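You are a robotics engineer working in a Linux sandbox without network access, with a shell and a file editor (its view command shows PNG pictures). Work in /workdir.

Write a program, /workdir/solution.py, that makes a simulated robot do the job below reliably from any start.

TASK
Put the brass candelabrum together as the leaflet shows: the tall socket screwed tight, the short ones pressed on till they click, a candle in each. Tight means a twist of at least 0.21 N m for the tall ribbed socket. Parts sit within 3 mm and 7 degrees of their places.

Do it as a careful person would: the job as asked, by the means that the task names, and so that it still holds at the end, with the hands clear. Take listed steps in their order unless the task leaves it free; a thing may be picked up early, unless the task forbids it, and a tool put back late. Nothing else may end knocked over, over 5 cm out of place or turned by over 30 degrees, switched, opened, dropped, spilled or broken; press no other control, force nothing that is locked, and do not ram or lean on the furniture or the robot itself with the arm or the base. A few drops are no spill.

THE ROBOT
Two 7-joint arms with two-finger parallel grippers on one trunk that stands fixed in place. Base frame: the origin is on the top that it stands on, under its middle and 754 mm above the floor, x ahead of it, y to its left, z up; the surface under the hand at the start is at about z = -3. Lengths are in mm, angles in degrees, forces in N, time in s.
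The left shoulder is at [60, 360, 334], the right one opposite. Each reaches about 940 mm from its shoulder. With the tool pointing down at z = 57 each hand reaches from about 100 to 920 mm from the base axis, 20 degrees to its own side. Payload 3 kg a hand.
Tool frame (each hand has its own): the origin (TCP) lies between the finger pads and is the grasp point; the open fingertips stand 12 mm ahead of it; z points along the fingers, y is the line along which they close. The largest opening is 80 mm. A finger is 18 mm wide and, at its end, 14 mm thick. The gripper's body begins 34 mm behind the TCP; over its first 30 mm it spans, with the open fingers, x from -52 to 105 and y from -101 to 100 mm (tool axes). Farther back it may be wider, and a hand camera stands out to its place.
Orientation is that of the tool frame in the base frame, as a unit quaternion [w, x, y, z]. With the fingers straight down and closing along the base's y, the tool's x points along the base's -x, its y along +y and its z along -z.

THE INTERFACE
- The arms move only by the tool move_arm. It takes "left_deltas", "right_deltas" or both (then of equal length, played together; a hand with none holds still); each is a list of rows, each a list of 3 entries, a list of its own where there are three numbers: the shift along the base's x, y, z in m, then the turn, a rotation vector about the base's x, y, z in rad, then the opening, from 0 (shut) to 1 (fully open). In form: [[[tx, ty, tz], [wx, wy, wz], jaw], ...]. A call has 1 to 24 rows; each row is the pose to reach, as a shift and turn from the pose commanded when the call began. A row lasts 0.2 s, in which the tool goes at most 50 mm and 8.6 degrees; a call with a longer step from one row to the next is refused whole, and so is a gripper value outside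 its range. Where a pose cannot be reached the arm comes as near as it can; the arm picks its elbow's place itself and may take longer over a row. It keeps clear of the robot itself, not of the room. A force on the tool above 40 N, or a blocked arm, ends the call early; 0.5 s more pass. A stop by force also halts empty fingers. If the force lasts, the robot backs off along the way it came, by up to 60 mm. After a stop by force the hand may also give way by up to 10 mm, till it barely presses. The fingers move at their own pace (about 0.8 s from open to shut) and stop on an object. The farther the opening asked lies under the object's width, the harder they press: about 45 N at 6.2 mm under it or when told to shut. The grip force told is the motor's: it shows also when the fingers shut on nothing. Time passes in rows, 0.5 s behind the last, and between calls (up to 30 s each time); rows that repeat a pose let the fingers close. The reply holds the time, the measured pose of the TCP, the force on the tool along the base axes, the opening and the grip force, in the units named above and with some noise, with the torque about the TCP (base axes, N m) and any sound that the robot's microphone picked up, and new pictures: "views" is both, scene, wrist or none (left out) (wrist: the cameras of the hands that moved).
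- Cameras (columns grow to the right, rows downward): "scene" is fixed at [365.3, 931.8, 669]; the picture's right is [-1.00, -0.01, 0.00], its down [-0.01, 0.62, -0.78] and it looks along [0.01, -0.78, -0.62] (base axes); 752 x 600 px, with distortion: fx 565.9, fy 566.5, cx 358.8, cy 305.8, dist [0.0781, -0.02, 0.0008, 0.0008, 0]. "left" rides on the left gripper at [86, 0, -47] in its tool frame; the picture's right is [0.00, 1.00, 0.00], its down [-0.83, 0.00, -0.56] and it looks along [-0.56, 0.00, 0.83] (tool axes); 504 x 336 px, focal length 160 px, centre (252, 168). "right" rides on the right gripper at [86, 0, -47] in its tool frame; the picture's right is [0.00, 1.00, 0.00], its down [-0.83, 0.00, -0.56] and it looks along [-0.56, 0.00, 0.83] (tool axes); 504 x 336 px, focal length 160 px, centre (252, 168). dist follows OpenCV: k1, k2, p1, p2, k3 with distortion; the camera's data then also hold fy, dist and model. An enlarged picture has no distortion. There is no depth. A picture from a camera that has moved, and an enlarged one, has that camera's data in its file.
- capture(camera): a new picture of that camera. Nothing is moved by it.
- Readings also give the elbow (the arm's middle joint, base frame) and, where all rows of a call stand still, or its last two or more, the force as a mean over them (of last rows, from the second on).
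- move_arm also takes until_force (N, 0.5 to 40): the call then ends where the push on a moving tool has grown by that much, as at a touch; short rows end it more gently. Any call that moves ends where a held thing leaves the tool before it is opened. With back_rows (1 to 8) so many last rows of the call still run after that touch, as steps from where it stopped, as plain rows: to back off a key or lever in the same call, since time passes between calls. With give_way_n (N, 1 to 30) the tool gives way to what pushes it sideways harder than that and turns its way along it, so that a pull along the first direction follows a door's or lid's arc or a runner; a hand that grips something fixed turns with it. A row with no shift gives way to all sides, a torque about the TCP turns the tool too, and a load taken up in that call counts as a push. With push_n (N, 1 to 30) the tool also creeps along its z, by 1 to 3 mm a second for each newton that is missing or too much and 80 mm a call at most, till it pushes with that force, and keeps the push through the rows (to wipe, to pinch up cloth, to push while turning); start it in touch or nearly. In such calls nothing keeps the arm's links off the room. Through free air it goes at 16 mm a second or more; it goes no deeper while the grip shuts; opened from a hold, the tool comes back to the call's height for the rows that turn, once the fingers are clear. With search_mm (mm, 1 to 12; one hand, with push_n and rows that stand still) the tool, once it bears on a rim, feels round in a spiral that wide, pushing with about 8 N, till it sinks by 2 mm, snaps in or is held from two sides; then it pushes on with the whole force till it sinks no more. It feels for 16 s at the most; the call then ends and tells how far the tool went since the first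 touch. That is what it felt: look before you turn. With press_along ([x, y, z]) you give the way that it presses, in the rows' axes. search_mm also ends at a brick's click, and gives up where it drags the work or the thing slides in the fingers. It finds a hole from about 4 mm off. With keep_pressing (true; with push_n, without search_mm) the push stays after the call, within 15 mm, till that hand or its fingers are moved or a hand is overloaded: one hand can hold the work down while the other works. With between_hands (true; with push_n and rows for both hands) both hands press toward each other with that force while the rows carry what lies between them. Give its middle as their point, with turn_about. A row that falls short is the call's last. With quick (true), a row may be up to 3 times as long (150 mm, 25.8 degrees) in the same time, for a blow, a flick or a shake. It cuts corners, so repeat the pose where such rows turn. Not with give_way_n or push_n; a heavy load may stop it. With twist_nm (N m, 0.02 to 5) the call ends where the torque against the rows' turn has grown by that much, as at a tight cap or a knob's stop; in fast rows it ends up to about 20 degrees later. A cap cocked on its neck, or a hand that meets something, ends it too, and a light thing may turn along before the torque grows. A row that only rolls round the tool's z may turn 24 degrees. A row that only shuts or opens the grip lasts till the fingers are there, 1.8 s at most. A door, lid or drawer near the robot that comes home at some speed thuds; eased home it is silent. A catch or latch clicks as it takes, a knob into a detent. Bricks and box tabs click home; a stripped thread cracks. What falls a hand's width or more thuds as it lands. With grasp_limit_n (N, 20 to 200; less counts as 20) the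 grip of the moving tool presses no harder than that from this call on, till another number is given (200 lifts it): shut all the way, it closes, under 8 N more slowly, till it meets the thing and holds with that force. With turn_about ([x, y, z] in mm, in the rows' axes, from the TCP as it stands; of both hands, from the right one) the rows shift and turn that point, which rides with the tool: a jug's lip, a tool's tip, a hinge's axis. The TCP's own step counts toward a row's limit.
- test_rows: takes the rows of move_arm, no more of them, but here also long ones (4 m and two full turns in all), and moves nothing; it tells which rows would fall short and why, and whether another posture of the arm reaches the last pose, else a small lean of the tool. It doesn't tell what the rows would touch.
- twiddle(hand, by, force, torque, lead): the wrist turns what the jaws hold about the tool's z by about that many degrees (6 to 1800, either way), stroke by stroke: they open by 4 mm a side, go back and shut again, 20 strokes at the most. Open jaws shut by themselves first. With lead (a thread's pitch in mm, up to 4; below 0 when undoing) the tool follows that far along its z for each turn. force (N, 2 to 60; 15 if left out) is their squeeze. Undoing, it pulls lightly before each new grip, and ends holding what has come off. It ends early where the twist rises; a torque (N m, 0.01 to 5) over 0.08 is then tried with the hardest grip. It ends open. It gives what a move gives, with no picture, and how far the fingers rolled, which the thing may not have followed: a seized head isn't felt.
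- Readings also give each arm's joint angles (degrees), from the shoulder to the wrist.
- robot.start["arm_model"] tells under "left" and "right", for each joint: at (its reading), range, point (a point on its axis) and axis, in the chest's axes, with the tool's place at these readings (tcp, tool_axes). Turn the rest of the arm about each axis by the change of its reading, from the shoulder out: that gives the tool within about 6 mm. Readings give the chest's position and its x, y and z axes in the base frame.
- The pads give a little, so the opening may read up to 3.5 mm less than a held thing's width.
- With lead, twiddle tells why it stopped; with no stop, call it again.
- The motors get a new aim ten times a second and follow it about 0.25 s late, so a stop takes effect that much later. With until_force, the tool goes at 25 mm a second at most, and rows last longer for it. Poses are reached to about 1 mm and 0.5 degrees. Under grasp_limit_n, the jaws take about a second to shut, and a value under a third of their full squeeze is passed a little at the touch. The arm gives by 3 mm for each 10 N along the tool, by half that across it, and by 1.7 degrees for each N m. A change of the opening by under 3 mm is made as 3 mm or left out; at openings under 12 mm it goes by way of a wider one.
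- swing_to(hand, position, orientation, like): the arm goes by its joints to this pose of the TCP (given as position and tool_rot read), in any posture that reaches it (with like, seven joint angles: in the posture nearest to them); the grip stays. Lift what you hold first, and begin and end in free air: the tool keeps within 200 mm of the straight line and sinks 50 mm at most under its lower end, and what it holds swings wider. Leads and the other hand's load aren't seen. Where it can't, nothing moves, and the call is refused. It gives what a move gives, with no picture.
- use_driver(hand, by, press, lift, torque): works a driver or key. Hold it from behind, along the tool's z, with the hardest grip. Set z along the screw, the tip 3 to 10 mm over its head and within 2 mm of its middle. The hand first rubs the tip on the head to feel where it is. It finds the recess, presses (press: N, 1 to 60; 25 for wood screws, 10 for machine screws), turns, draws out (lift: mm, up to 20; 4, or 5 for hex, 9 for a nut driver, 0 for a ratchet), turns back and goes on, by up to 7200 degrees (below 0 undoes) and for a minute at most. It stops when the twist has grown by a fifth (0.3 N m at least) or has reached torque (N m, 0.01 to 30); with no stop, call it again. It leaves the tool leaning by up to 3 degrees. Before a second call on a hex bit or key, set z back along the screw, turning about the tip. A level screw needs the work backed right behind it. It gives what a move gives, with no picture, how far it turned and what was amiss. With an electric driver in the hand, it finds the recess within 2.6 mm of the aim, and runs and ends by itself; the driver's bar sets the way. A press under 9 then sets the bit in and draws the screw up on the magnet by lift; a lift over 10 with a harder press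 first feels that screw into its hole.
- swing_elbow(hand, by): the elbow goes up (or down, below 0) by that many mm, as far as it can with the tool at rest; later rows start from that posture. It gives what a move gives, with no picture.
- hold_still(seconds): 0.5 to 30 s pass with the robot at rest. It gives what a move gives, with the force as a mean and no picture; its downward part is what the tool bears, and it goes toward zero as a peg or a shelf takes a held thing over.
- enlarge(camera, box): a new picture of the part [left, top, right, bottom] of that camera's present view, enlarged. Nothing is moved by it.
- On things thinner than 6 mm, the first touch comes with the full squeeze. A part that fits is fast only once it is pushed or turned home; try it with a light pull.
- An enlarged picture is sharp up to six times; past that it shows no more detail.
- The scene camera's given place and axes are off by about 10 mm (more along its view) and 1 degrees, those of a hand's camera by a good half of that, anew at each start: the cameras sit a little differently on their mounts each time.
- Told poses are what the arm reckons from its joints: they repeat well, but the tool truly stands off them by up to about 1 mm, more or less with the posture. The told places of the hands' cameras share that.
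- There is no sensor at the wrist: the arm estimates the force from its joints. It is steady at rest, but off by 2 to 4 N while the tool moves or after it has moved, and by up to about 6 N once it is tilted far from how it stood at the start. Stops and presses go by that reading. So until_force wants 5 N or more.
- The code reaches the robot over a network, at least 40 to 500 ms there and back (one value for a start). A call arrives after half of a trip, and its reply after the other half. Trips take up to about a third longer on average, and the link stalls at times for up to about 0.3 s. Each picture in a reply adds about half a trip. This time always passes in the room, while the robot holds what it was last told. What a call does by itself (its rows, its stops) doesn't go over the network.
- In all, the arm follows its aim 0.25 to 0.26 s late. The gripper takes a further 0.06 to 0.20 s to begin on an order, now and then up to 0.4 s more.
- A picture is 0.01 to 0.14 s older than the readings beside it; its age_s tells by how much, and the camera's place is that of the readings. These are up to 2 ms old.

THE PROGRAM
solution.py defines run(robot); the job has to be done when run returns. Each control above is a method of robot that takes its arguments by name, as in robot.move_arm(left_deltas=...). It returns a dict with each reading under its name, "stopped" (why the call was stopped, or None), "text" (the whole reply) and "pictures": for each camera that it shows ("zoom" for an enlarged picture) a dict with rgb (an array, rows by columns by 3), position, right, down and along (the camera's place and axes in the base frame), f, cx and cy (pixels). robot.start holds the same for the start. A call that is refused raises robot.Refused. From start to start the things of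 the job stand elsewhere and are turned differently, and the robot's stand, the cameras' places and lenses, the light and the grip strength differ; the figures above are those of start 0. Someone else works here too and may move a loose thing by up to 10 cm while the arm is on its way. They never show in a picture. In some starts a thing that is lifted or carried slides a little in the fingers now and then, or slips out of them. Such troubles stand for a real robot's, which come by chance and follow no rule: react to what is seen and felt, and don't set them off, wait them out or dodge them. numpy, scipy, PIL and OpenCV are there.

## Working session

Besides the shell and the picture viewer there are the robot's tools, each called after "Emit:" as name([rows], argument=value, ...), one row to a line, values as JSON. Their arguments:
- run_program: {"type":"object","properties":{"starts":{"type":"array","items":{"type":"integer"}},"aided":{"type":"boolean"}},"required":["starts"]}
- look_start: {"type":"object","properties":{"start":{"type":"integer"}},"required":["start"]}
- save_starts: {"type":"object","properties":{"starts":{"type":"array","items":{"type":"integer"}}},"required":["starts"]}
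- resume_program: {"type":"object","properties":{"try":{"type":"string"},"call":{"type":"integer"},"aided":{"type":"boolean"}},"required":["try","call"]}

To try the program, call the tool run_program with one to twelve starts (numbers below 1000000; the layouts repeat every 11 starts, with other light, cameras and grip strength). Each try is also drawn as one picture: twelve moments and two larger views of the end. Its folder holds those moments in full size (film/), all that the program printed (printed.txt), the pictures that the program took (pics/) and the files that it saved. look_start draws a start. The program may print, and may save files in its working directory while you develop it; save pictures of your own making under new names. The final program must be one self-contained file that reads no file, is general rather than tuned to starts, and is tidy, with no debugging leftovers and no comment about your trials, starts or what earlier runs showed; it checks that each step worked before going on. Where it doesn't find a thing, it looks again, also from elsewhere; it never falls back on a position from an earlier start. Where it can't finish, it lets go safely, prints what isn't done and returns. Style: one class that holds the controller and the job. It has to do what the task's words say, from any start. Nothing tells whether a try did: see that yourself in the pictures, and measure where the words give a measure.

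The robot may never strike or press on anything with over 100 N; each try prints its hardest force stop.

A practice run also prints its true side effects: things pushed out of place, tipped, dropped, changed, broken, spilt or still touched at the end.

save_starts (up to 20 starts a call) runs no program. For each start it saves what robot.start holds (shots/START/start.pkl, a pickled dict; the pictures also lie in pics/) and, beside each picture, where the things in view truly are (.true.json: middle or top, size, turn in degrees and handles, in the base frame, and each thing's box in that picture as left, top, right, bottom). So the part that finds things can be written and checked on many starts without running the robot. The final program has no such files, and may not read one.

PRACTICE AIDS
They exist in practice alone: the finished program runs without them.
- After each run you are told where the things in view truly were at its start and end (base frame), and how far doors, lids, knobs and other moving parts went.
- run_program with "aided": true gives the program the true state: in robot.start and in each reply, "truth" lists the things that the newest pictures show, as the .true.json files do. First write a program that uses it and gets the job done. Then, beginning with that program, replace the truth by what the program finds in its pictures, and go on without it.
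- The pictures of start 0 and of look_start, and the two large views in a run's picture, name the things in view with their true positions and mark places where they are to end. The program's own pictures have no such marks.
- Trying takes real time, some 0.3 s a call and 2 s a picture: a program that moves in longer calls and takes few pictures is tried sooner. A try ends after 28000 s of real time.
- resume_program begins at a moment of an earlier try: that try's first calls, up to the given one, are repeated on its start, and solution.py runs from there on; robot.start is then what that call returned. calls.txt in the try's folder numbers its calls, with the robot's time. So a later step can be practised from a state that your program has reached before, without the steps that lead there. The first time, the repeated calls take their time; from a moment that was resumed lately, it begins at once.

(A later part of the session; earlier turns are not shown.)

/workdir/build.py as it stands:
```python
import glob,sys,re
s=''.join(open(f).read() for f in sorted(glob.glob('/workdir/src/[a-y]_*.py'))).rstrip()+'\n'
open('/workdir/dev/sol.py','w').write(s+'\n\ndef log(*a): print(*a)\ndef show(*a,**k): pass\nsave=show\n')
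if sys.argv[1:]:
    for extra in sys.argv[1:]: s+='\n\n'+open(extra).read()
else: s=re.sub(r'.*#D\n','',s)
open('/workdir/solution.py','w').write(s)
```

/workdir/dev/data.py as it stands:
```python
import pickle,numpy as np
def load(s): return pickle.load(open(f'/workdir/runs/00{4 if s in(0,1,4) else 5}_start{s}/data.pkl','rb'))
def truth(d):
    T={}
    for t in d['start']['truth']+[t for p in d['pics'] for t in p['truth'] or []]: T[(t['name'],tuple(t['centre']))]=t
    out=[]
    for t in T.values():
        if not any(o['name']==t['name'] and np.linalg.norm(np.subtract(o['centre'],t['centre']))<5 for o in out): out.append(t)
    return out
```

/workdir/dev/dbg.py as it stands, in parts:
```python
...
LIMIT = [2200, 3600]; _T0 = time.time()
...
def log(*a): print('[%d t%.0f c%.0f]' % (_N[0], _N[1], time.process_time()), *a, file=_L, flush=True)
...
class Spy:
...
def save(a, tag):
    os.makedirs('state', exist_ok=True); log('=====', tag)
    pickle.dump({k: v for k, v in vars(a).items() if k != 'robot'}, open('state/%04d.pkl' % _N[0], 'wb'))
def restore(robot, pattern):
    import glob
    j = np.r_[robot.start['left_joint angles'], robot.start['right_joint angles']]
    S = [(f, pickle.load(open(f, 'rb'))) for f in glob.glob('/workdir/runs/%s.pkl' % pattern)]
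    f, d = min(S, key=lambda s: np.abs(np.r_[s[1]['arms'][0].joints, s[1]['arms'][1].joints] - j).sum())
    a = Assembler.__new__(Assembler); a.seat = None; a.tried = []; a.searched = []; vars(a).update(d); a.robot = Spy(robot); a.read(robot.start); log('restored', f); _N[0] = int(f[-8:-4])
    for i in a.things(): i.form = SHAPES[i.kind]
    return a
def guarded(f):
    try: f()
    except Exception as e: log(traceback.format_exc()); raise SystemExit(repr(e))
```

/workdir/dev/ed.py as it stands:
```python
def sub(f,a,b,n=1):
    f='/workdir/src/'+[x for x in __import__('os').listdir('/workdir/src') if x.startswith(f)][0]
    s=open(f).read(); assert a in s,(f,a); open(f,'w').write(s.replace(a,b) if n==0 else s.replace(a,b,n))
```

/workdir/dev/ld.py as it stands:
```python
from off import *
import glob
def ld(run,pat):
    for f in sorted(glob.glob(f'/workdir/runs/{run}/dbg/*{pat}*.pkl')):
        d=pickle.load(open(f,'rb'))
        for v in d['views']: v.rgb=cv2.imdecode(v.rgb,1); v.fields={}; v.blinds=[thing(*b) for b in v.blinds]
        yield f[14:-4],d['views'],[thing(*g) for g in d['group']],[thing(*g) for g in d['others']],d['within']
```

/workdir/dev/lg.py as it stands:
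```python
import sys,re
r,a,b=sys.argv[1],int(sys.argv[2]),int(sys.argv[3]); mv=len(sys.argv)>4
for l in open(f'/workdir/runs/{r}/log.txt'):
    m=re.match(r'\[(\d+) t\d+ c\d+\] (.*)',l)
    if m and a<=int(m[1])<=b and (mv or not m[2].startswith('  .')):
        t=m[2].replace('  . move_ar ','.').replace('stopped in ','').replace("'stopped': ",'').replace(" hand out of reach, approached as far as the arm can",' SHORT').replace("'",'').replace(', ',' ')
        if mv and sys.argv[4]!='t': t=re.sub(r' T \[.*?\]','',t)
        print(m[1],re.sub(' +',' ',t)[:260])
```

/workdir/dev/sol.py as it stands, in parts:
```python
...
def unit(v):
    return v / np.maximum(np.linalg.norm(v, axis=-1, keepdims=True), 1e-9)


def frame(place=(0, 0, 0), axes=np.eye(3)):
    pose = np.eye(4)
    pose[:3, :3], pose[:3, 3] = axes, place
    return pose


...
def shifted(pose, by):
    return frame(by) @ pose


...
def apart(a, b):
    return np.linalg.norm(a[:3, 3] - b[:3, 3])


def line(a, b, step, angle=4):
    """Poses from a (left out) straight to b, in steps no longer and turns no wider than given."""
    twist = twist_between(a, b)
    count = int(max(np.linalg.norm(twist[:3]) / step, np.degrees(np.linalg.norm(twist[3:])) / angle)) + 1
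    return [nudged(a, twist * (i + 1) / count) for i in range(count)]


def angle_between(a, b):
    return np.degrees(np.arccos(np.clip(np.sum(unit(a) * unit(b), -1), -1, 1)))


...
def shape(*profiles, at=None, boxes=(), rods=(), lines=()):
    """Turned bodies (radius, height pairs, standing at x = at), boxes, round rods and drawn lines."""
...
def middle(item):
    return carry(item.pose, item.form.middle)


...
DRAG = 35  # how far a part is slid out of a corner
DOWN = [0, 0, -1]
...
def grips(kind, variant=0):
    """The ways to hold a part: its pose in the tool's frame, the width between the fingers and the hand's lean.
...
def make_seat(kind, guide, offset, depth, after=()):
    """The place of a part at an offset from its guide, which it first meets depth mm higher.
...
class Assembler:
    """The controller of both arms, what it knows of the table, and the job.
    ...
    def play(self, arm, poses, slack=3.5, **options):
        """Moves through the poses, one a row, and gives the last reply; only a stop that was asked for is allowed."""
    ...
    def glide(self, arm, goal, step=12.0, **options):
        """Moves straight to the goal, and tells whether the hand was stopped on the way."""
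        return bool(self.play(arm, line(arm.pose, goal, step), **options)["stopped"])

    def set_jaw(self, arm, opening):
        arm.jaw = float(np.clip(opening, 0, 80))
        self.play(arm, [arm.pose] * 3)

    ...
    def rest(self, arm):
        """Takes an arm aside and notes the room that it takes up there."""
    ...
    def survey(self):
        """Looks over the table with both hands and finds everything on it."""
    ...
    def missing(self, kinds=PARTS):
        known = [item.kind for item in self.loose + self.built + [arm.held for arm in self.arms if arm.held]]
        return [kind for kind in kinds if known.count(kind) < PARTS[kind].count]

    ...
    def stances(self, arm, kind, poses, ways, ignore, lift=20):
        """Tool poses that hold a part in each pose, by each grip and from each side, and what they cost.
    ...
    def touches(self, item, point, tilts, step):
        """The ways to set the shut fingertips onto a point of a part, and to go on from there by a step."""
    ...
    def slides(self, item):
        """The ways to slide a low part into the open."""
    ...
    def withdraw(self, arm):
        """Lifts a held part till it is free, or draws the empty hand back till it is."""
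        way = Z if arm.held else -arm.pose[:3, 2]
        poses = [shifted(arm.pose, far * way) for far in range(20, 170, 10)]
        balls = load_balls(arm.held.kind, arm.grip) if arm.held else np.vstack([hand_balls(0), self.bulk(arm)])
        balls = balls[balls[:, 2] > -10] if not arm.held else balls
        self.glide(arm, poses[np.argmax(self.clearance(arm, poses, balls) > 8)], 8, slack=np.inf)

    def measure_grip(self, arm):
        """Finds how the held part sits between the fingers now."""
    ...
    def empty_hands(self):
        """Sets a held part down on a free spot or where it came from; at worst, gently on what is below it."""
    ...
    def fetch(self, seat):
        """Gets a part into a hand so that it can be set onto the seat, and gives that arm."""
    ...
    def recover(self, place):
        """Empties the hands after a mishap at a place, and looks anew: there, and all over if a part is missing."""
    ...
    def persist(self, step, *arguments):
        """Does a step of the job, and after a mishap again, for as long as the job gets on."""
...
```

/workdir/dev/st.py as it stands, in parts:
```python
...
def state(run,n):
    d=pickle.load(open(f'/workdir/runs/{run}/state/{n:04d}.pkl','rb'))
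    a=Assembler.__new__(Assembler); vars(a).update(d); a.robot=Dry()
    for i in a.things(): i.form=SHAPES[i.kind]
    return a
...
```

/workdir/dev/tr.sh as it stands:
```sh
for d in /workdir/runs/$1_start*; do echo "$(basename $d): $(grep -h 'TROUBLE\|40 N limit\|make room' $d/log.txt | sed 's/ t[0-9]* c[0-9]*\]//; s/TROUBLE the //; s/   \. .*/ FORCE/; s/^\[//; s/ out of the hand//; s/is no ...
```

Emit:
run_program(starts=[48,134])

```text
start 48: the program ran to its end; ended at 2267 s after 1703 calls; force stops 0; side effects: none; picture: runs/052_start48/film.png
truly, at the start (base frame, mm): candelabrum foot middle [239.0, 5.0, 82.0], turned -3.0 degrees; tall column middle [217.0, 455.0, 30.0], turned 132.0 degrees; brass ball middle [206.0, 398.0, 20.0], turned -90.0 degrees; curved arm middle [412.0, 300.0, 19.0], turned -90.0 degrees; curved arm middle [350.0, 299.0, 19.0], turned -90.0 degrees; drip pan middle [281.0, 324.0, 9.0], turned -90.0 degrees; short candle middle [434.0, -164.0, 55.0], turned -90.0 degrees; drip pan middle [280.0, 208.0, 9.0], turned 74.0 degrees; short candle middle [433.0, -216.0, 55.0], turned -90.0 degrees; drip pan middle [163.0, 331.0, 6.0], turned 140.0 degrees; short candle middle [433.0, -268.0, 55.0], turned -90.0 degrees; drip pan middle [209.0, 226.0, 9.0], turned 60.0 degrees; short candle middle [433.0, -320.0, 55.0], turned -90.0 degrees; drip pan middle [128.0, -272.0, -1.0], turned -15.0 degrees; short candle middle [433.0, -372.0, 55.0], turned -90.0 degrees; tall ribbed socket middle [372.0, -146.0, 21.0], turned 145.0 degrees
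truly, at the end (base frame, mm): candelabrum foot middle [239.0, 5.0, 82.0], turned -3.0 degrees; tall column middle [239.0, 6.0, 60.0], turned -126.0 degrees; brass ball middle [239.0, 5.0, 142.0], turned -17.0 degrees; curved arm middle [239.0, 5.0, 125.0], turned -94.0 degrees; curved arm middle [239.0, 6.0, 109.0], turned 174.0 degrees; drip pan middle [338.0, -5.0, 115.0], turned -36.0 degrees; short candle middle [434.0, -164.0, 55.0], turned -90.0 degrees; drip pan middle [139.0, 16.0, 115.0], turned 61.0 degrees; short candle middle [433.0, -216.0, 55.0], turned -90.0 degrees; drip pan middle [150.0, 335.0, 4.0], turned 142.0 degrees; short candle middle [433.0, -268.0, 55.0], turned -90.0 degrees; drip pan middle [238.0, 5.0, 161.0], turned 57.0 degrees; short candle middle [433.0, -320.0, 55.0], turned -90.0 degrees; drip pan middle [231.0, -94.0, 131.0], turned -57.0 degrees; short candle middle [433.0, -372.0, 55.0], turned -90.0 degrees; tall ribbed socket middle [239.0, 5.0, 188.0], turned 11.0 degrees
Not finished: no pan is in sight. Not in place: 1 x pan, 4 x short socket, 5 x candle.

start 134: the program ran to its end; ended at 1936 s after 1225 calls; force stops 0; side effects: none; picture: runs/052_start134/film.png
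truly, at the start (base frame, mm): candelabrum foot middle [226.0, -7.0, 80.0], turned 156.0 degrees; tall column middle [311.0, 377.0, 37.0], turned -95.0 degrees; brass ball middle [218.0, 454.0, 10.0], turned 176.0 degrees; curved arm middle [437.0, 266.0, 17.0], turned -95.0 degrees; curved arm middle [375.0, 271.0, 17.0], turned -95.0 degrees; drip pan middle [204.0, 222.0, 7.0], turned -122.0 degrees; short candle middle [393.0, -198.0, 52.0], turned -95.0 degrees; drip pan middle [303.0, 227.0, 7.0], turned -95.0 degrees; short candle middle [388.0, -250.0, 52.0], turned -95.0 degrees; drip pan middle [232.0, 363.0, 7.0], turned 169.0 degrees; short candle middle [384.0, -302.0, 52.0], turned -95.0 degrees; drip pan middle [278.0, 137.0, 5.0], turned -147.0 degrees; short candle middle [379.0, -354.0, 52.0], turned -95.0 degrees; drip pan middle [193.0, -250.0, 7.0], turned 73.0 degrees; short candle middle [375.0, -406.0, 52.0], turned -95.0 degrees; tall ribbed socket middle [328.0, -212.0, 19.0], turned -173.0 degrees
truly, at the end (base frame, mm): candelabrum foot middle [226.0, -7.0, 80.0], turned 156.0 degrees; tall column middle [225.0, -7.0, 57.0], turned -6.0 degrees; brass ball middle [226.0, -7.0, 139.0], turned 3.0 degrees; curved arm middle [226.0, -7.0, 123.0], turned -114.0 degrees; curved arm middle [226.0, -7.0, 107.0], turned -24.0 degrees; drip pan middle [226.0, -7.0, 159.0], turned -102.0 degrees; short candle middle [135.0, 34.0, 177.0], turned -99.0 degrees; drip pan middle [136.0, 34.0, 113.0], turned -75.0 degrees; short candle middle [317.0, -49.0, 177.0], turned -40.0 degrees; drip pan middle [185.0, -98.0, 129.0], turned 115.0 degrees; short candle middle [185.0, -98.0, 193.0], turned -39.0 degrees; drip pan middle [266.0, 84.0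, 129.0], turned -71.0 degrees; short candle middle [268.0, 85.0, 194.0], turned 20.0 degrees; drip pan middle [317.0, -48.0, 113.0], turned -26.0 degrees; short candle middle [225.0, -7.0, 239.0], turned -9.0 degrees; tall ribbed socket middle [226.0, -7.0, 185.0], turned -40.0 degrees
```

```bash
cd /workdir; sh dev/tr.sh 052; python3 dev/lg.py 052_start48 0 3000 | grep -E "plan pan|make room|TROUBLE|accepted|gone|=====|identify \[1[456].\.[0-9]* 3[234]" | cut -c1-190 | head -70
```

```text
052_start134: 515 pan gone;622 short socket gone; end [1225 t1936 c208] 
052_start48: 150 make room pan [ 127.48 -270.91   -0.41] inf;185 make room pan [162.13 330.77   5.42] inf;231 make room pan [146.73 335.18   2.66] inf;350 pan slipped;625 arm fell short of its goal;671 pan slipped;765 TROUBLE no pan can be grasped;882 TROUBLE no pan can be grasped;970 TROUBLE no pan can be grasped;1005 TROUBLE no pan can be grasped;1041 TROUBLE no pan can be grasped; end [1703 t2267 c638] 
62 identify [161. 336. 3.51] pan 0.49 [162.67 331.91 1.62] [ 0.1 0.08 -0.99] False
71 accepted
80 accepted
89 accepted
98 identify [161. 336. 3.51] pan 0.53 [162.99 330.77 3.14] [-0.1 -0.06 0.99] False
98 identify [161. 336. 3.51] pan 0.77 [162.13 330.77 5.42] [-0.33 -0. 0.94] True
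98 accepted
110 ===== column
150 make room pan [ 127.48 -270.91 -0.41] inf
150 plan pan right 6.4 [ 135.98 -251.77 18.42] z [-0. -0.81 -0.59] x [-0. -0.59 0.81] lean 54 to [ 127.48 -270.91 -4.91] [0. 0. 1.]
185 make room pan [162.13 330.77 5.42] inf
185 plan pan right 5.7 [178.55 320.41 28.95] z [-0.7 0.4 -0.59] x [-0.51 0.29 0.81] lean 54 to [163.63 330.78 1.18] [-0.33 -0. 0.94]
222 identify [156.82 339.93 3.51] pan 0.53 [149.35 335.11 5.21] [-0.15 -0.02 0.99] False
231 identify [156.82 339.93 3.51] pan 0.67 [146.73 335.18 2.66] [-0.23 -0. 0.97] False
231 accepted
231 make room pan [146.73 335.18 2.66] inf
231 ===== arm
272 ===== arm
306 ===== ball
339 ===== pan
339 plan pan right 6.3 [280.11 207.92 20.74] z [-0. 0. -1.] x [ 0.26 -0.97 -0. ] lean 0 to [239.31 6.56 157.01] [0. 0. 1.]
350 TROUBLE the pan slipped out of the hand
350 ===== trouble
443 accepted
443 ===== pan
443 plan pan right 6.7 [209.13 226.14 20.75] z [-0. -0. -1.] x [ 0.71 -0.71 -0. ] lean 0 to [239.31 6.56 157.01] [0. 0. 1.]
480 ===== tall socket
547 ===== pan
547 plan pan right 7.6 [275.54 193.92 20.89] z [-0. 0. -1.] x [-0.87 -0.5 0. ] lean 0 to [139.91 17.46 111.01] [ 0. -0. 1.]
580 ===== pan
580 plan pan right 7.7 [281.79 323.58 21.69] z [-0.25 0.07 -0.97] x [-0.93 0.25 0.26] lean 15 to [338.72 -4.33 111.01] [ 0. -0. 1.]
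613 ===== pan
613 plan pan left 8.6 [ 133.15 -234.4 10.92] z [-0.18 -0.18 -0.97] x [ 0.68 0.68 -0.26] lean 15 to [231.44 -93.13 127.01] [0. 0. 1.]
617 plan pan left 8.6 [ 133.28 -234.56 10.92] z [-0.22 -0.13 -0.97] x [ 0.84 0.48 -0.26] lean 15 to [231.44 -93.13 127.01] [0. 0. 1.]
625 TROUBLE the arm fell short of its goal
625 ===== trouble
655 ===== pan
655 plan pan left 8.2 [ 133.37 -233.77 10.41] z [-0. -0.26 -0.97] x [ 0. 0.97 -0.26] lean 15 to [231.44 -93.13 127.01] [0. 0. 1.]
671 TROUBLE the pan slipped out of the hand
671 ===== trouble
728 ===== pan
728 plan pan left 9.3 [ 144.06 -227.21 10.54] z [-0.07 -0.25 -0.97] x [ 0.25 0.93 -0.26] lean 15 to [231.44 -93.13 127.01] [0. 0. 1.]
765 ===== pan
765 TROUBLE no pan can be grasped
765 ===== trouble
871 identify [158. 336. 3.51] pan 0.57 [150.3 335.17 5.63] [-0.15 0.04 0.99] False
882 identify [158. 336. 3.51] pan 0.73 [149.36 335.29 3.14] [-0.23 -0. 0.97] False
882 accepted
882 ===== pan
882 TROUBLE no pan can be grasped
882 ===== trouble
959 identify [161. 336. 3.51] pan 0.56 [149.6 335.86 4.83] [-0.14 0.01 0.99] False
970 identify [161. 336. 3.51] pan 0.81 [149.68 335.28 2.74] [-0.22 -0.01 0.97] False
970 accepted
970 ===== pan
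970 TROUBLE no pan can be grasped
970 ===== trouble
996 identify [159.4 333.7 3.51] pan 0.53 [149.1 336.01 3.53] [-0.17 -0.02 0.99] False
1005 identify [159.4 333.7 3.51] pan 0.65 [147.63 334.03 2.95] [-0.23 -0. 0.97] False
1005 accepted
1005 ===== pan
1005 TROUBLE no pan can be grasped
1005 ===== trouble
1041 accepted
1041 ===== pan
1041 TROUBLE no pan can be grasped
1041 ===== trouble
1068 identify [159.4 333.1 3.51] pan 0.52 [149.27 335.52 3.96] [-0.18 -0.01 0.98] False
1158 identify [158. 336. 3.51] pan 0.57 [149.41 335.56 4.49] [-0.17 -0. 0.98] False
1170 ===== pan
```

```bash
cd /workdir; python3 dev/lg.py 052_start48 185 200 m | cut -c1-230; python3 dev/lg.py 052_start48 150 162 m | cut -c1-200; ls runs/052_start48/dbg | grep -E "^01[89].*jpg"
```

```text
185 identify [ 127.83 -233.64 2.69] pan 0.70 [ 132.6 -234.95 -1.28] [0. 0. 1.] False
185 make room pan [162.13 330.77 5.42] inf
185 plan pan right 5.7 [178.55 320.41 28.95] z [-0.7 0.4 -0.59] x [-0.51 0.29 0.81] lean 54 to [163.63 330.78 1.18] [-0.33 -0. 0.94]
187 .r 24 [142.8 145.6 154.5] F [0.3 -1.2 -1.5] o 0.0 29.8 [ 67 16 6 127 37 54 -46] 
188 .r 18 [199.0 250.7 67.5] F [0.2 -0.8 -0.7] o 0.0 29.9 [ 64 40 3 107 71 56 40] 
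190 .r 6 {until_force: 12} [192.5 311.6 40.3] F [0.3 -1.3 -0.7] o 0.0 29.4 [66 51 4 93 69 55 46] 
191 refit [ 0.41 0.2 1.55 -0.2 -0.58 -0.19]
192 .r 1 [193.2 312.9 42.6] F [-0.3 -0.3 -0.6] o 0.0 30.6 [66 50 4 93 69 54 46] 
193 .r 6 {until_force: 8} [179.3 320.1 30.2] F [0.8 -0.4 -1.0] o 0.0 29.7 [67 52 5 92 70 53 46] 
194 .r 23 {push_n: 8 press_along: [0 0 -1]} [209.3 304.4 19.4] F [-2.5 0.7 7.0] o 0.0 29.8 [64 53 4 92 69 54 44] 
195 .r 3 [222.6 294.9 27.5] F [-1.1 0.1 -2.2] o 0.0 30.2 [63 52 4 93 68 56 44] 
197 .r 24 [635.7 -243.5 288.4] F [0.5 -1.1 -2.0] o 0.0 30.1 [ 29 14 -27 109 34 70 15] 
198 .r 14 [431.0 -659.2 420.1] F [0.9 -1.3 -1.0] o 0.0 29.6 [ 9 -21 -42 122 -14 75 13] 
200 .l 13 [264.0 389.9 178.9] F [1.0 0.7 -2.0] o 39.9 0.0 [ 9 -6 -27 155 8 85 8] 
150 .r 3 [247.6 34.6 123.4] F [0.6 0.1 0.0] o 40.6 0.0 [ 43 29 25 115 -14 85 4] 
150 check column 0.80 [-0.95 -0.56 -0.09 0.02 0.01 0. ]
150 make room pan [ 127.48 -270.91 -0.41] inf
150 plan pan right 6.4 [ 135.98 -251.77 18.42] z [-0. -0.81 -0.59] x [-0. -0.59 0.81] lean 54 to [ 127.48 -270.91 -4.91] [0. 0. 1.]
152 .r 21 [186.2 -199.1 56.2] F [-0.9 1.7 -0.7] o 0.0 29.3 [ 39 18 25 155 -29 65 3] 
154 .r 6 {until_force: 12} [136.4 -236.2 30.1] F [-0.1 0.7 -1.1] o 0.0 30.0 [ 41 21 26 162 -30 57 10] 
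155 refit [ 0.34 -1.74 -0.49 0.03 -0.02 -0. ]
156 .r 1 [135.4 -236.5 30.2] F [0.2 0.5 -1.1] o 0.0 30.0 [ 41 21 26 162 -30 57 10] 
157 .r 6 {until_force: 8} [136.4 -253.9 18.1] F [-0.4 1.4 -0.1] o 0.0 29.7 [ 41 23 23 163 -34 55 13] 
158 .r 23 {push_n: 8 press_along: [0 0 -1]} [153.9 -224.7 12.6] F [-2.6 -1.3 8.1] o 0.0 30.3 [ 42 26 22 157 -34 58 11] 
159 .r 3 [153.7 -207.5 22.8] F [-0.1 0.2 -1.4] o 0.0 29.6 [ 42 24 24 156 -31 60 10] 
160  . swing_e r 0 {by: 200} [153.6 -207.3 22.7] F [0.2 0.4 -1.6] o 0.0 30.0 [ 59 22 10 157 -24 57 4] {right SHORT: row 1}
162 .r 8 [186.9 -171.6 178.5] F [-1.1 0.9 -0.5] o 0.0 29.4 [ 50 -2 8 150 -2 87 -1] 
0185_015_review.jpg
0191_016_take_pan.jpg
```

```bash
cd /workdir; grep "R " runs/040_start48/log.txt | cut -d']' -f2- | cut -c1-260 | head -40; cd dev; cat > t29.py <<'E'
from st import *
for n in (185,765):
  fs=sorted(glob.glob('/workdir/runs/052_start48/state/*.pkl'))
  a=state('052_start48',110 if n==185 else 765); a.tried=[]
  item=min((i for i in a.loose if i.kind=='pan'),key=lambda i:np.linalg.norm(middle(i)-(160,331,0))); print(middle(item))
  for z0,r in ((0,96),(35,96),(35,100),(45,100)):
    for f in a.fixtures:
        if f.kind=='arm guard': f.form=shape([(0,z0),(r,z0),(r,334),(0,334)])
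    for nv in (1,5,25):
        W=[w for v in range(nv) for w in grips('pan',v)]; out=[]
        for arm in a.arms:
            T,c=a.stances(arm,'pan',[item.pose],W,a.loose); i=np.unravel_index(c.argmin(),c.shape)
            out.append((round(c.min(),1),W[i[1]].lean,round(angle_between(T[i][:3,2],-Z)),T[i][:3,3].round().tolist()) if np.isfinite(c.min()) else None)
        print(z0,r,nv,out)
E
timeout 400 python3 t29.py
```

```text
 R left 0 -70 ['107b', 'ok', 'ok', 'ok', '137o']
 R left 0 -50 ['122b', 'ok', 'ok', 'ok', '119b']
 R row 16, 17, 18, 19, 20, 21, 22 (row 16: the arm would meet the robot's body; short by 3.0 mm and 0.0 degrees; no clear posture reaches the last pose from here; it does with the tool turned by [-28.0, -2.0, 11.0] degrees about the base axes)
 R left 0 -30 ['128b', '128b', '125b', '128b', '128b']
 R left 0 0 ['164b', '155b', '152b', '155b', '152b']
 R left 0 30 ['149b', '161b', '161b', '161b', '149b']
 R row 16, 17, 18, 19, 20, 21, 22 (row 16: the arm would meet the robot's body; short by 4.0 mm and 0.0 degrees; no clear posture reaches the last pose from here; it does with the tool turned by [-12.0, 9.0, 0.0] degrees about the base axes)
 R left 0 50 ['128b', '128b', '125b', '128b', '125b']
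 R left 0 70 ['107b', 'ok', 'ok', 'ok', '137o']
 R left 60 -70 ['107b', 'ok', 'ok', 'ok', '137o']
 R left 60 -50 ['122b', 'ok', 'ok', 'ok', '119b']
 R left 60 -30 ['128b', '128b', '125b', '128b', '128b']
 R left 60 0 ['164b', '155b', '152b', '155b', '152b']
 R left 60 30 ['149b', '161b', '161b', '161b', '149b']
 R left 60 50 ['128b', '128b', '125b', '128b', '125b']
 R left 60 70 ['107b', 'ok', 'ok', 'ok', '137o']
 R right 0 -70 ['xb', 'xb', 'xb', 'xb', 'xb']
 R right 0 -50 ['xb', 'xb', 'xb', 'xb', 'xb']
 R 0, 11, 12, 13, 14, 15, 16, 17, 18, 19, 20, 21, 22 (row 1: the arm would meet the robot's body; short by 36.0 mm and 14.0 degrees; no clear posture reaches the last pose from here; it does with the tool turned by [-28.0, -2.0, 11.0] degrees about the base ax
 R right 0 -30 ['xb', 'xb', 'xb', 'xb', '128b']
 R right 0 0 ['xb', 'xb', 'xo', '155b', '164b']
 R right 0 30 ['149b', '164b', '161b', '161b', '149b']
 R row 16, 17, 18, 19, 20, 21, 22 (row 16: the arm would meet the robot's body; short by 4.0 mm and 0.0 degrees; no clear posture reaches the last pose from here; it does with the tool turned by [-12.0, 9.0, 0.0] degrees about the base axes)
 R right 0 50 ['125b', '128b', '125b', '128b', '125b']
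 R right 0 70 ['107b', 'ok', 'ok', 'ok', '107b']
 R right 60 -70 ['xb', 'xb', 'xb', 'xb', 'xb']
 R right 60 -50 ['xb', 'xb', 'xb', 'xb', 'xb']
 R right 60 -30 ['xb', 'xb', 'xb', 'xb', '128b']
 R right 60 0 ['xb', 'xb', 'xo', '155b', '164b']
 R right 60 30 ['149b', '164b', '161b', '161b', '149b']
 R right 60 50 ['125b', '128b', '125b', '128b', '125b']
 R right 60 70 ['107b', 'ok', 'ok', 'ok', '107b']
[162.13 330.77   5.42]
0 96 1 [None, None]
0 96 5 [None, None]
0 96 25 [None, None]
35 96 1 [None, None]
35 96 5 [None, None]
35 96 25 [None, None]
35 100 1 [None, None]
35 100 5 [None, None]
35 100 25 [None, None]
45 100 1 [None, None]
45 100 5 [None, None]
45 100 25 [None, None]Traceback (most recent call last):
  File "/workdir/dev/t29.py", line 5, in <module>
    item=min((i for i in a.loose if i.kind=='pan'),key=lambda i:np.linalg.norm(middle(i)-(160,331,0))); print(middle(item))
ValueError: min() iterable argument is empty
```

```bash
cd /workdir; cat > dev/t_x.py <<'E'
def run(robot):
    LIMIT[:] = 400, 600
    a = restore(robot, '052_start48/state/0231'); a.searched = []; a.tried = []
    b = pickle.load(open('/workdir/runs/052_start48/state/0110.pkl', 'rb'))
    near = lambda L: min((i for i in L if i.kind == 'pan'), key=lambda i: np.linalg.norm(middle(i) - (160, 331, 0)))
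    item = near(a.loose); item.pose = near(b['loose']).pose
    for arm in a.arms: arm.resting = apart(arm.pose, arm.rest) < 10; arm.jaw = arm.opening
    for arm in a.arms:
        if arm.resting: arm.resting = False; a.rest(arm)
    ims = []
    def snap(arm):
        r = robot.enlarge(camera='scene', box=[470, 310, 590, 400]); ims.append(cv2.resize(r['pictures']['zoom']['rgb'], (400, 300)))
        log('T', [(np.round(t['centre'], 1).tolist(), t.get('tilt')) for t in r['truth'] if 'pan' in t['name'] and np.linalg.norm(np.subtract(t['centre'], (170, 331, 0))) < 60])
    def go():
        P = sorted(a.slides(item), key=lambda p: p.cost)
        log([(p.arm.name[0], p.way.lean, round(p.cost, 1)) for p in P], P[0].step)
        plan = next(filter(a.reach, P)); arm = plan.arm; snap(arm)
        a.play(arm, [arm.pose] * 5, push_n=8, press_along=DOWN); snap(arm)
        for k in range(4):
            a.play(arm, line(arm.pose, shifted(arm.pose, plan.step / 5), 2), push_n=8, press_along=DOWN); snap(arm)
        cv2.imwrite('x.png', np.vstack([np.hstack(ims[:3]), np.hstack(ims[3:])])[..., ::-1])
    guarded(go)
E
python3 build.py dev/dbg.py dev/t_x.py; grep -n "def truth" -A8 dev/data.py
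```

```text
3:def truth(d):
4-    T={}
5-    for t in d['start']['truth']+[t for p in d['pics'] for t in p['truth'] or []]: T[(t['name'],tuple(t['centre']))]=t
6-    out=[]
7-    for t in T.values():
8-        if not any(o['name']==t['name'] and np.linalg.norm(np.subtract(o['centre'],t['centre']))<5 for o in out): out.append(t)
9-    return out
```

Emit:
resume_program(try="052_start48", call=185, aided=true)

```text
start 48: the program ran to its end; ended at 279 s after 21 calls; force stops 0; side effects: branch board is still touched; picture: runs/053_start48/film.png
truly, at the start (base frame, mm): candelabrum foot middle [239.0, 5.0, 82.0], turned -3.0 degrees; tall column middle [217.0, 455.0, 30.0], turned 132.0 degrees; brass ball middle [206.0, 398.0, 20.0], turned -90.0 degrees; curved arm middle [412.0, 300.0, 19.0], turned -90.0 degrees; curved arm middle [350.0, 299.0, 19.0], turned -90.0 degrees; drip pan middle [281.0, 324.0, 9.0], turned -90.0 degrees; short candle middle [434.0, -164.0, 55.0], turned -90.0 degrees; drip pan middle [280.0, 208.0, 9.0], turned 74.0 degrees; short candle middle [433.0, -216.0, 55.0], turned -90.0 degrees; drip pan middle [163.0, 331.0, 6.0], turned 140.0 degrees; short candle middle [433.0, -268.0, 55.0], turned -90.0 degrees; drip pan middle [209.0, 226.0, 9.0], turned 60.0 degrees; short candle middle [433.0, -320.0, 55.0], turned -90.0 degrees; drip pan middle [128.0, -272.0, -1.0], turned -15.0 degrees; short candle middle [433.0, -372.0, 55.0], turned -90.0 degrees; tall ribbed socket middle [372.0, -146.0, 21.0], turned 145.0 degrees
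truly, at the end (base frame, mm): brass ball middle [206.0, 398.0, 20.0], turned -90.0 degrees; curved arm middle [412.0, 300.0, 19.0], turned -90.0 degrees; short candle middle [434.0, -164.0, 55.0], turned -90.0 degrees; drip pan middle [280.0, 208.0, 9.0], turned 74.0 degrees; short candle middle [433.0, -216.0, 55.0], turned -90.0 degrees; drip pan middle [157.0, 332.0, 5.0], turned 138.0 degrees; short candle middle [433.0, -268.0, 55.0], turned -90.0 degrees; drip pan middle [209.0, 226.0, 9.0], turned 60.0 degrees; short candle middle [433.0, -320.0, 55.0], turned -90.0 degrees; drip pan middle [134.0, -235.0, -1.0], turned -39.0 degrees; short candle middle [433.0, -372.0, 55.0], turned -90.0 degrees; tall ribbed socket middle [372.0, -146.0, 21.0], turned 145.0 degrees; short socket middle [392.0, -214.0, 20.0], turned 62.0 degrees; short socket middle [365.0, -276.0, 20.0], turned 149.0 degrees; brass parts board middle [307.0, 299.0, 0.0], turned -90.0 degrees; cleaning cloth middle [597.0, 273.0, 1.0], its own corners [[489.0, 385.0, -2.0], [456.0, 356.0, 1.0], [722.0, 347.0, 2.0], [750.0, 323.0, 0.0]], 52% lying open
```

```bash
cd /workdir; python3 dev/lg.py 053_start48 0 3000 m | cut -c1-260 | tail -32; grep "('r'" runs/053_start48/log.txt | cut -c1-1200
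```

```text
0 {OPENBLAS_NUM_THREADS: 1 OMP_NUM_THREADS: 1}
0 restored /workdir/runs/052_start48/state/0231.pkl
233 .l 1 [430.1 660.2 419.8] F [0.9 -0.2 -1.3] o 39.9 0.0 [ -3 -18 -32 122 -10 73 9] 
233 [(r 54 5.7) (r 54 5.9) (r 50 8.0) (l 54 9.6) (l 54 10.1) (l 50 13.2)] [ 30.31 -17.5 0. ]
233 plan pan right 5.7 [178.55 320.41 28.95] z [-0.7 0.4 -0.59] x [-0.51 0.29 0.81] lean 54 to [163.63 330.78 1.18] [-0.33 -0. 0.94]
235 .r 24 [142.9 145.0 154.6] F [-0.3 -1.3 -0.5] o 0.0 29.8 [ 67 15 6 127 37 54 -45] 
236 .r 18 [198.2 251.1 67.5] F [-0.3 -0.4 -0.4] o 0.0 29.6 [ 64 40 3 107 71 56 40] 
238 .r 6 {until_force: 12} [192.6 311.6 39.8] F [-0.1 -2.3 -0.9] o 0.0 29.5 [65 51 4 93 70 55 45] 
239 refit [ 0.43 0.38 0.76 -0.09 -0.04 -0.08]
240 .r 1 [193.5 313.2 42.2] F [-0.7 -1.0 -1.0] o 0.0 29.9 [66 51 4 92 69 55 46] 
241 .r 6 {until_force: 8} [178.6 320.9 30.2] F [0.3 -0.6 -0.5] o 0.0 30.0 [66 53 5 91 70 53 46] 
241 T [([158.0 333.0 6.0] 13)]
242 .r 5 {push_n: 8 press_along: [0 0 -1]} [180.3 322.1 28.0] F [-0.1 -1.1 8.9] o 0.0 29.5 [66 53 5 91 70 53 46] 
242 T [([157.0 333.0 9.0] 0)]
243 .r 4 {push_n: 8 press_along: [0 0 -1]} [185.9 317.6 25.1] F [-0.1 1.0 3.5] o 0.0 30.1 [66 53 5 91 70 54 45] 
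243 T [([162.0 330.0 20.0] 31)]
244 .r 4 {push_n: 8 press_along: [0 0 -1]} [189.8 314.8 19.8] F [-1.3 1.8 4.2] o 0.0 30.0 [66 54 5 91 70 53 45] 
244 T [([157.0 332.0 5.0] 16)]
245 .r 4 {push_n: 8 press_along: [0 0 -1]} [194.7 312.3 19.6] F [-6.2 -0.1 8.3] o 0.0 29.3 [65 53 4 91 69 54 45] 
245 T [([157.0 332.0 5.0] 16)]
246 .r 4 {push_n: 8 press_along: [0 0 -1]} [201.0 308.5 19.6] F [-5.0 0.6 6.7] o 0.0 29.9 [65 53 4 91 69 54 45] 
246 T [([157.0 332.0 5.0] 16)]
[233 t254 c1] [('r', 54, 5.7), ('r', 54, 5.9), ('r', 50, 8.0), ('l', 54, 9.6), ('l', 54, 10.1), ('l', 50, 13.2)] [ 30.31 -17.5    0.  ]
```

```bash
cd /workdir/dev; python3 - <<'E'
from ed import sub
sub('j_','(length - 5) * unit(step','(length - 9) * unit(step')
sub('j_','self.touches(item, top, range(-38, 64, 4), DRAG * step)','self.touches(item, top + 2 * Z, range(-38, 60, 4), DRAG * step)')
E
cd ..; python3 build.py dev/dbg.py dev/t_x.py
```

```text
(no output)
```

Emit:
resume_program(try="052_start48", call=185, aided=true)

```text
start 48: the program ran to its end; ended at 279 s after 21 calls; force stops 0; side effects: branch pan2 is still touched; picture: runs/054_start48/film.png
truly, at the start (base frame, mm): candelabrum foot middle [239.0, 5.0, 82.0], turned -3.0 degrees; tall column middle [217.0, 455.0, 30.0], turned 132.0 degrees; brass ball middle [206.0, 398.0, 20.0], turned -90.0 degrees; curved arm middle [412.0, 300.0, 19.0], turned -90.0 degrees; curved arm middle [350.0, 299.0, 19.0], turned -90.0 degrees; drip pan middle [281.0, 324.0, 9.0], turned -90.0 degrees; short candle middle [434.0, -164.0, 55.0], turned -90.0 degrees; drip pan middle [280.0, 208.0, 9.0], turned 74.0 degrees; short candle middle [433.0, -216.0, 55.0], turned -90.0 degrees; drip pan middle [163.0, 331.0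, 6.0], turned 140.0 degrees; short candle middle [433.0, -268.0, 55.0], turned -90.0 degrees; drip pan middle [209.0, 226.0, 9.0], turned 60.0 degrees; short candle middle [433.0, -320.0, 55.0], turned -90.0 degrees; drip pan middle [128.0, -272.0, -1.0], turned -15.0 degrees; short candle middle [433.0, -372.0, 55.0], turned -90.0 degrees; tall ribbed socket middle [372.0, -146.0, 21.0], turned 145.0 degrees
truly, at the end (base frame, mm): candelabrum foot middle [239.0, 5.0, 82.0], turned -3.0 degrees; brass ball middle [206.0, 398.0, 20.0], turned -90.0 degrees; curved arm middle [412.0, 300.0, 19.0], turned -90.0 degrees; drip pan middle [280.0, 208.0, 9.0], turned 74.0 degrees; short candle middle [433.0, -216.0, 55.0], turned -90.0 degrees; drip pan middle [183.0, 319.0, 9.0], turned 142.0 degrees; short candle middle [433.0, -268.0, 55.0], turned -90.0 degrees; drip pan middle [209.0, 226.0, 9.0], turned 60.0 degrees; short candle middle [433.0, -320.0, 55.0], turned -90.0 degrees; drip pan middle [134.0, -235.0, -1.0], turned -39.0 degrees; short candle middle [433.0, -372.0, 55.0], turned -90.0 degrees; short socket middle [392.0, -214.0, 20.0], turned 62.0 degrees; short socket middle [365.0, -276.0, 20.0], turned 149.0 degrees; brass parts board middle [307.0, 299.0, 0.0], turned -90.0 degrees; cleaning cloth middle [597.0, 273.0, 1.0], its own corners [[489.0, 385.0, -2.0], [456.0, 356.0, 1.0], [722.0, 347.0, 2.0], [750.0, 323.0, 0.0]], 52% lying open
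```

```bash
cd /workdir; python3 dev/lg.py 054_start48 1 3000 m | cut -c1-200 | tail -32
```

```text
233 .l 1 [430.1 660.4 420.1] F [1.6 -0.3 -0.7] o 39.9 0.1 [ -3 -18 -32 122 -10 73 8] 
233 [(r 54 5.7) (r 54 6.5) (l 54 9.8) (l 54 11.0)] [ 30.31 -17.5 0. ]
233 plan pan right 5.7 [175.23 322.33 29.78] z [-0.7 0.4 -0.59] x [-0.51 0.29 0.81] lean 54 to [163.63 330.78 1.18] [-0.33 -0. 0.94]
235 .r 24 [140.3 145.7 154.2] F [-0.6 -1.4 -1.2] o 0.0 29.8 [ 67 15 6 128 37 53 -46] 
236 .r 18 [195.6 252.6 67.7] F [-0.4 -0.9 -0.7] o 0.0 29.2 [ 63 40 3 107 72 56 40] 
238 .r 6 {until_force: 12} [189.5 314.9 42.1] F [-0.2 -2.3 -0.9] o 0.0 29.5 [66 51 4 92 69 54 46] 
239 refit [ 0.26 0.27 1.49 -0.25 -0.48 -0.23]
240 .r 1 [189.5 314.8 43.2] F [-0.5 -1.7 -1.2] o 0.0 30.1 [66 50 4 93 69 54 46] 
241 .r 5 {until_force: 8} [176.8 320.4 32.0] F [0.9 -0.5 0.5] o 0.0 30.3 [68 52 4 92 71 54 46] 
241 T [([163.0 331.0 6.0] 20)]
242 .r 5 {push_n: 8 press_along: [0 0 -1]} [177.6 321.3 27.9] F [-0.2 -2.3 8.0] o 0.0 29.9 [68 53 4 91 71 54 46] 
242 T [([160.0 331.0 9.0] 0)]
243 .r 4 {push_n: 8 press_along: [0 0 -1]} [181.7 319.3 27.6] F [-3.7 2.2 6.4] o 0.0 30.1 [67 53 4 91 71 54 45] 
243 T [([164.0 329.0 9.0] 0)]
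244 .r 4 {push_n: 8 press_along: [0 0 -1]} [187.2 315.9 27.9] F [-5.1 1.1 8.1] o 0.0 29.7 [67 53 4 91 70 55 45] 
244 T [([170.0 326.0 9.0] 0)]
245 .r 4 {push_n: 8 press_along: [0 0 -1]} [193.7 312.0 27.8] F [-3.8 0.4 9.0] o 0.0 29.8 [66 52 3 92 70 55 45] 
245 T [([176.0 322.0 9.0] 0)]
246 .r 4 {push_n: 8 press_along: [0 0 -1]} [200.3 308.9 28.1] F [-2.9 0.4 7.3] o 0.0 29.8 [66 52 3 92 70 56 44] 
246 T [([183.0 319.0 9.0] 0)]
```

```bash
cd /workdir; cat > dev/t_x.py <<'E'
def run(robot):
    LIMIT[:] = 900, 1500
    a = Assembler(Spy(robot))
    def go():
        a.survey()
        seat = make_seat('candle', a.foot, frame((100, 0, 135)), 24); seat.targets = [seat.pose]
        for share in (0.3, 0.8):
            arm = a.fetch(seat); a.withdraw(arm)
            a.glide(arm, shifted(arm.pose, 60 * Z))
            p = a.trays[1].pose[:3, 3] * (1 - share) + share * (a.foot.pose[:3, 3] + (40, -60, 0))
            a.glide(arm, shifted(arm.pose, (p - arm.pose[:3, 3]) * (1, 1, 0)))
            arm.held = None; a.set_jaw(arm, 40)
            keep = [i for i in a.loose if i.kind == 'candle']; a.built += keep; a.loose = [i for i in a.loose if i not in keep]
            save(a, 'dropped'); a.recover(arm.pose[:3, 3])
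            log('missing', a.missing())
            arm = a.persist(a.fetch, seat); log('GOT IT'); a.withdraw(arm); a.measure_grip(arm); a.empty_hands()
    guarded(go)
E
python3 build.py dev/dbg.py dev/t_x.py
```

```text
(no output)
```

Emit:
run_program(starts=[54,47], aided=true)

```text
start 54: the program crashed; ended at 1238 s after 914 calls; force stops 0; side effects: none; picture: runs/055_start54/film.png
truly, at the start (base frame, mm): candelabrum foot middle [261.0, 118.0, 85.0], turned 51.0 degrees; tall column middle [250.0, 626.0, 14.0], turned -28.0 degrees; brass ball middle [265.0, 515.0, 22.0], turned -104.0 degrees; curved arm middle [440.0, 369.0, 22.0], turned -104.0 degrees; curved arm middle [380.0, 384.0, 22.0], turned -104.0 degrees; drip pan middle [320.0, 424.0, 12.0], turned -104.0 degrees; short candle middle [323.0, -82.0, 57.0], turned -104.0 degrees; drip pan middle [309.0, 337.0, 12.0], turned -171.0 degrees; short candle middle [310.0, -133.0, 57.0], turned -104.0 degrees; drip pan middle [243.0, 451.0, 12.0], turned 39.0 degrees; short candle middle [298.0, -183.0, 57.0], turned -104.0 degrees; drip pan middle [193.0, 362.0, 12.0], turned 15.0 degrees; short candle middle [285.0, -234.0, 57.0], turned -104.0 degrees; drip pan middle [97.0, -66.0, 12.0], turned -85.0 degrees; short candle middle [273.0, -284.0, 57.0], turned -104.0 degrees; tall ribbed socket middle [272.0, -86.0, 24.0], turned -85.0 degrees
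truly, at the end (base frame, mm): candelabrum foot middle [261.0, 118.0, 85.0], turned 51.0 degrees; tall column middle [250.0, 626.0, 14.0], turned -28.0 degrees; brass ball middle [265.0, 515.0, 22.0], turned -104.0 degrees; curved arm middle [440.0, 369.0, 22.0], turned -104.0 degrees; curved arm middle [380.0, 384.0, 22.0], turned -104.0 degrees; drip pan middle [320.0, 424.0, 12.0], turned -104.0 degrees; drip pan middle [309.0, 337.0, 12.0], turned -171.0 degrees; drip pan middle [243.0, 451.0, 12.0], turned 39.0 degrees; drip pan middle [193.0, 362.0, 12.0], turned 15.0 degrees; brass parts board middle [338.0, 394.0, 2.0], turned -104.0 degrees; cleaning cloth middle [613.0, 297.0, 4.0], its own corners [[536.0, 432.0, 0.0], [497.0, 412.0, 3.0], [753.0, 337.0, 4.0], [774.0, 308.0, 3.0]], 52% lying open; spray bottle middle [270.0, -633.0, 132.0], turned 6.0 degrees
time cap

start 47: the program ran to its end; ended at 273 s after 230 calls; force stops 0; side effects: none; picture: runs/055_start47/film.png
truly, at the start (base frame, mm): candelabrum foot middle [296.0, 114.0, 82.0], turned -159.0 degrees; tall column middle [262.0, 520.0, 40.0], turned 156.0 degrees; brass ball middle [151.0, 545.0, 10.0], turned -168.0 degrees; curved arm middle [419.0, 389.0, 19.0], turned -91.0 degrees; curved arm middle [357.0, 390.0, 19.0], turned -91.0 degrees; drip pan middle [290.0, 416.0, 9.0], turned -91.0 degrees; short candle middle [409.0, -76.0, 55.0], turned -91.0 degrees; drip pan middle [289.0, 341.0, 9.0], turned -91.0 degrees; short candle middle [409.0, -128.0, 55.0], turned -91.0 degrees; drip pan middle [208.0, 406.0, 9.0], turned -90.0 degrees; short candle middle [408.0, -180.0, 55.0], turned -91.0 degrees; drip pan middle [270.0, 259.0, 9.0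], turned -5.0 degrees; short candle middle [407.0, -232.0, 55.0], turned -91.0 degrees; short candle middle [407.0, -284.0, 55.0], turned -91.0 degrees; tall ribbed socket middle [345.0, -65.0, 21.0], turned 104.0 degrees; short socket middle [285.0, -134.0, 20.0], turned 111.0 degrees
truly, at the end (base frame, mm): candelabrum foot middle [353.0, 122.0, 82.0], turned -158.0 degrees; tall column middle [262.0, 520.0, 40.0], turned 156.0 degrees; brass ball middle [151.0, 545.0, 10.0], turned -168.0 degrees; curved arm middle [419.0, 389.0, 19.0], turned -91.0 degrees; curved arm middle [357.0, 390.0, 19.0], turned -91.0 degrees; drip pan middle [290.0, 416.0, 9.0], turned -91.0 degrees; short candle middle [330.0, 7.0, 45.0], turned -61.0 degrees; drip pan middle [289.0, 341.0, 9.0], turned -91.0 degrees; short candle middle [409.0, -128.0, 55.0], turned -91.0 degrees; drip pan middle [208.0, 406.0, 9.0], turned -90.0 degrees; short candle middle [408.0, -180.0, 55.0], turned -91.0 degrees; drip pan middle [270.0, 259.0, 9.0], turned -5.0 degrees; tall ribbed socket middle [348.0, -64.0, 21.0], turned 14.0 degrees; short socket middle [287.0, -134.0, 20.0], turned 23.0 degrees; short socket middle [246.0, -244.0, 20.0], turned 11.0 degrees; candle board middle [308.0, -179.0, 11.0], turned -91.0 degrees
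```

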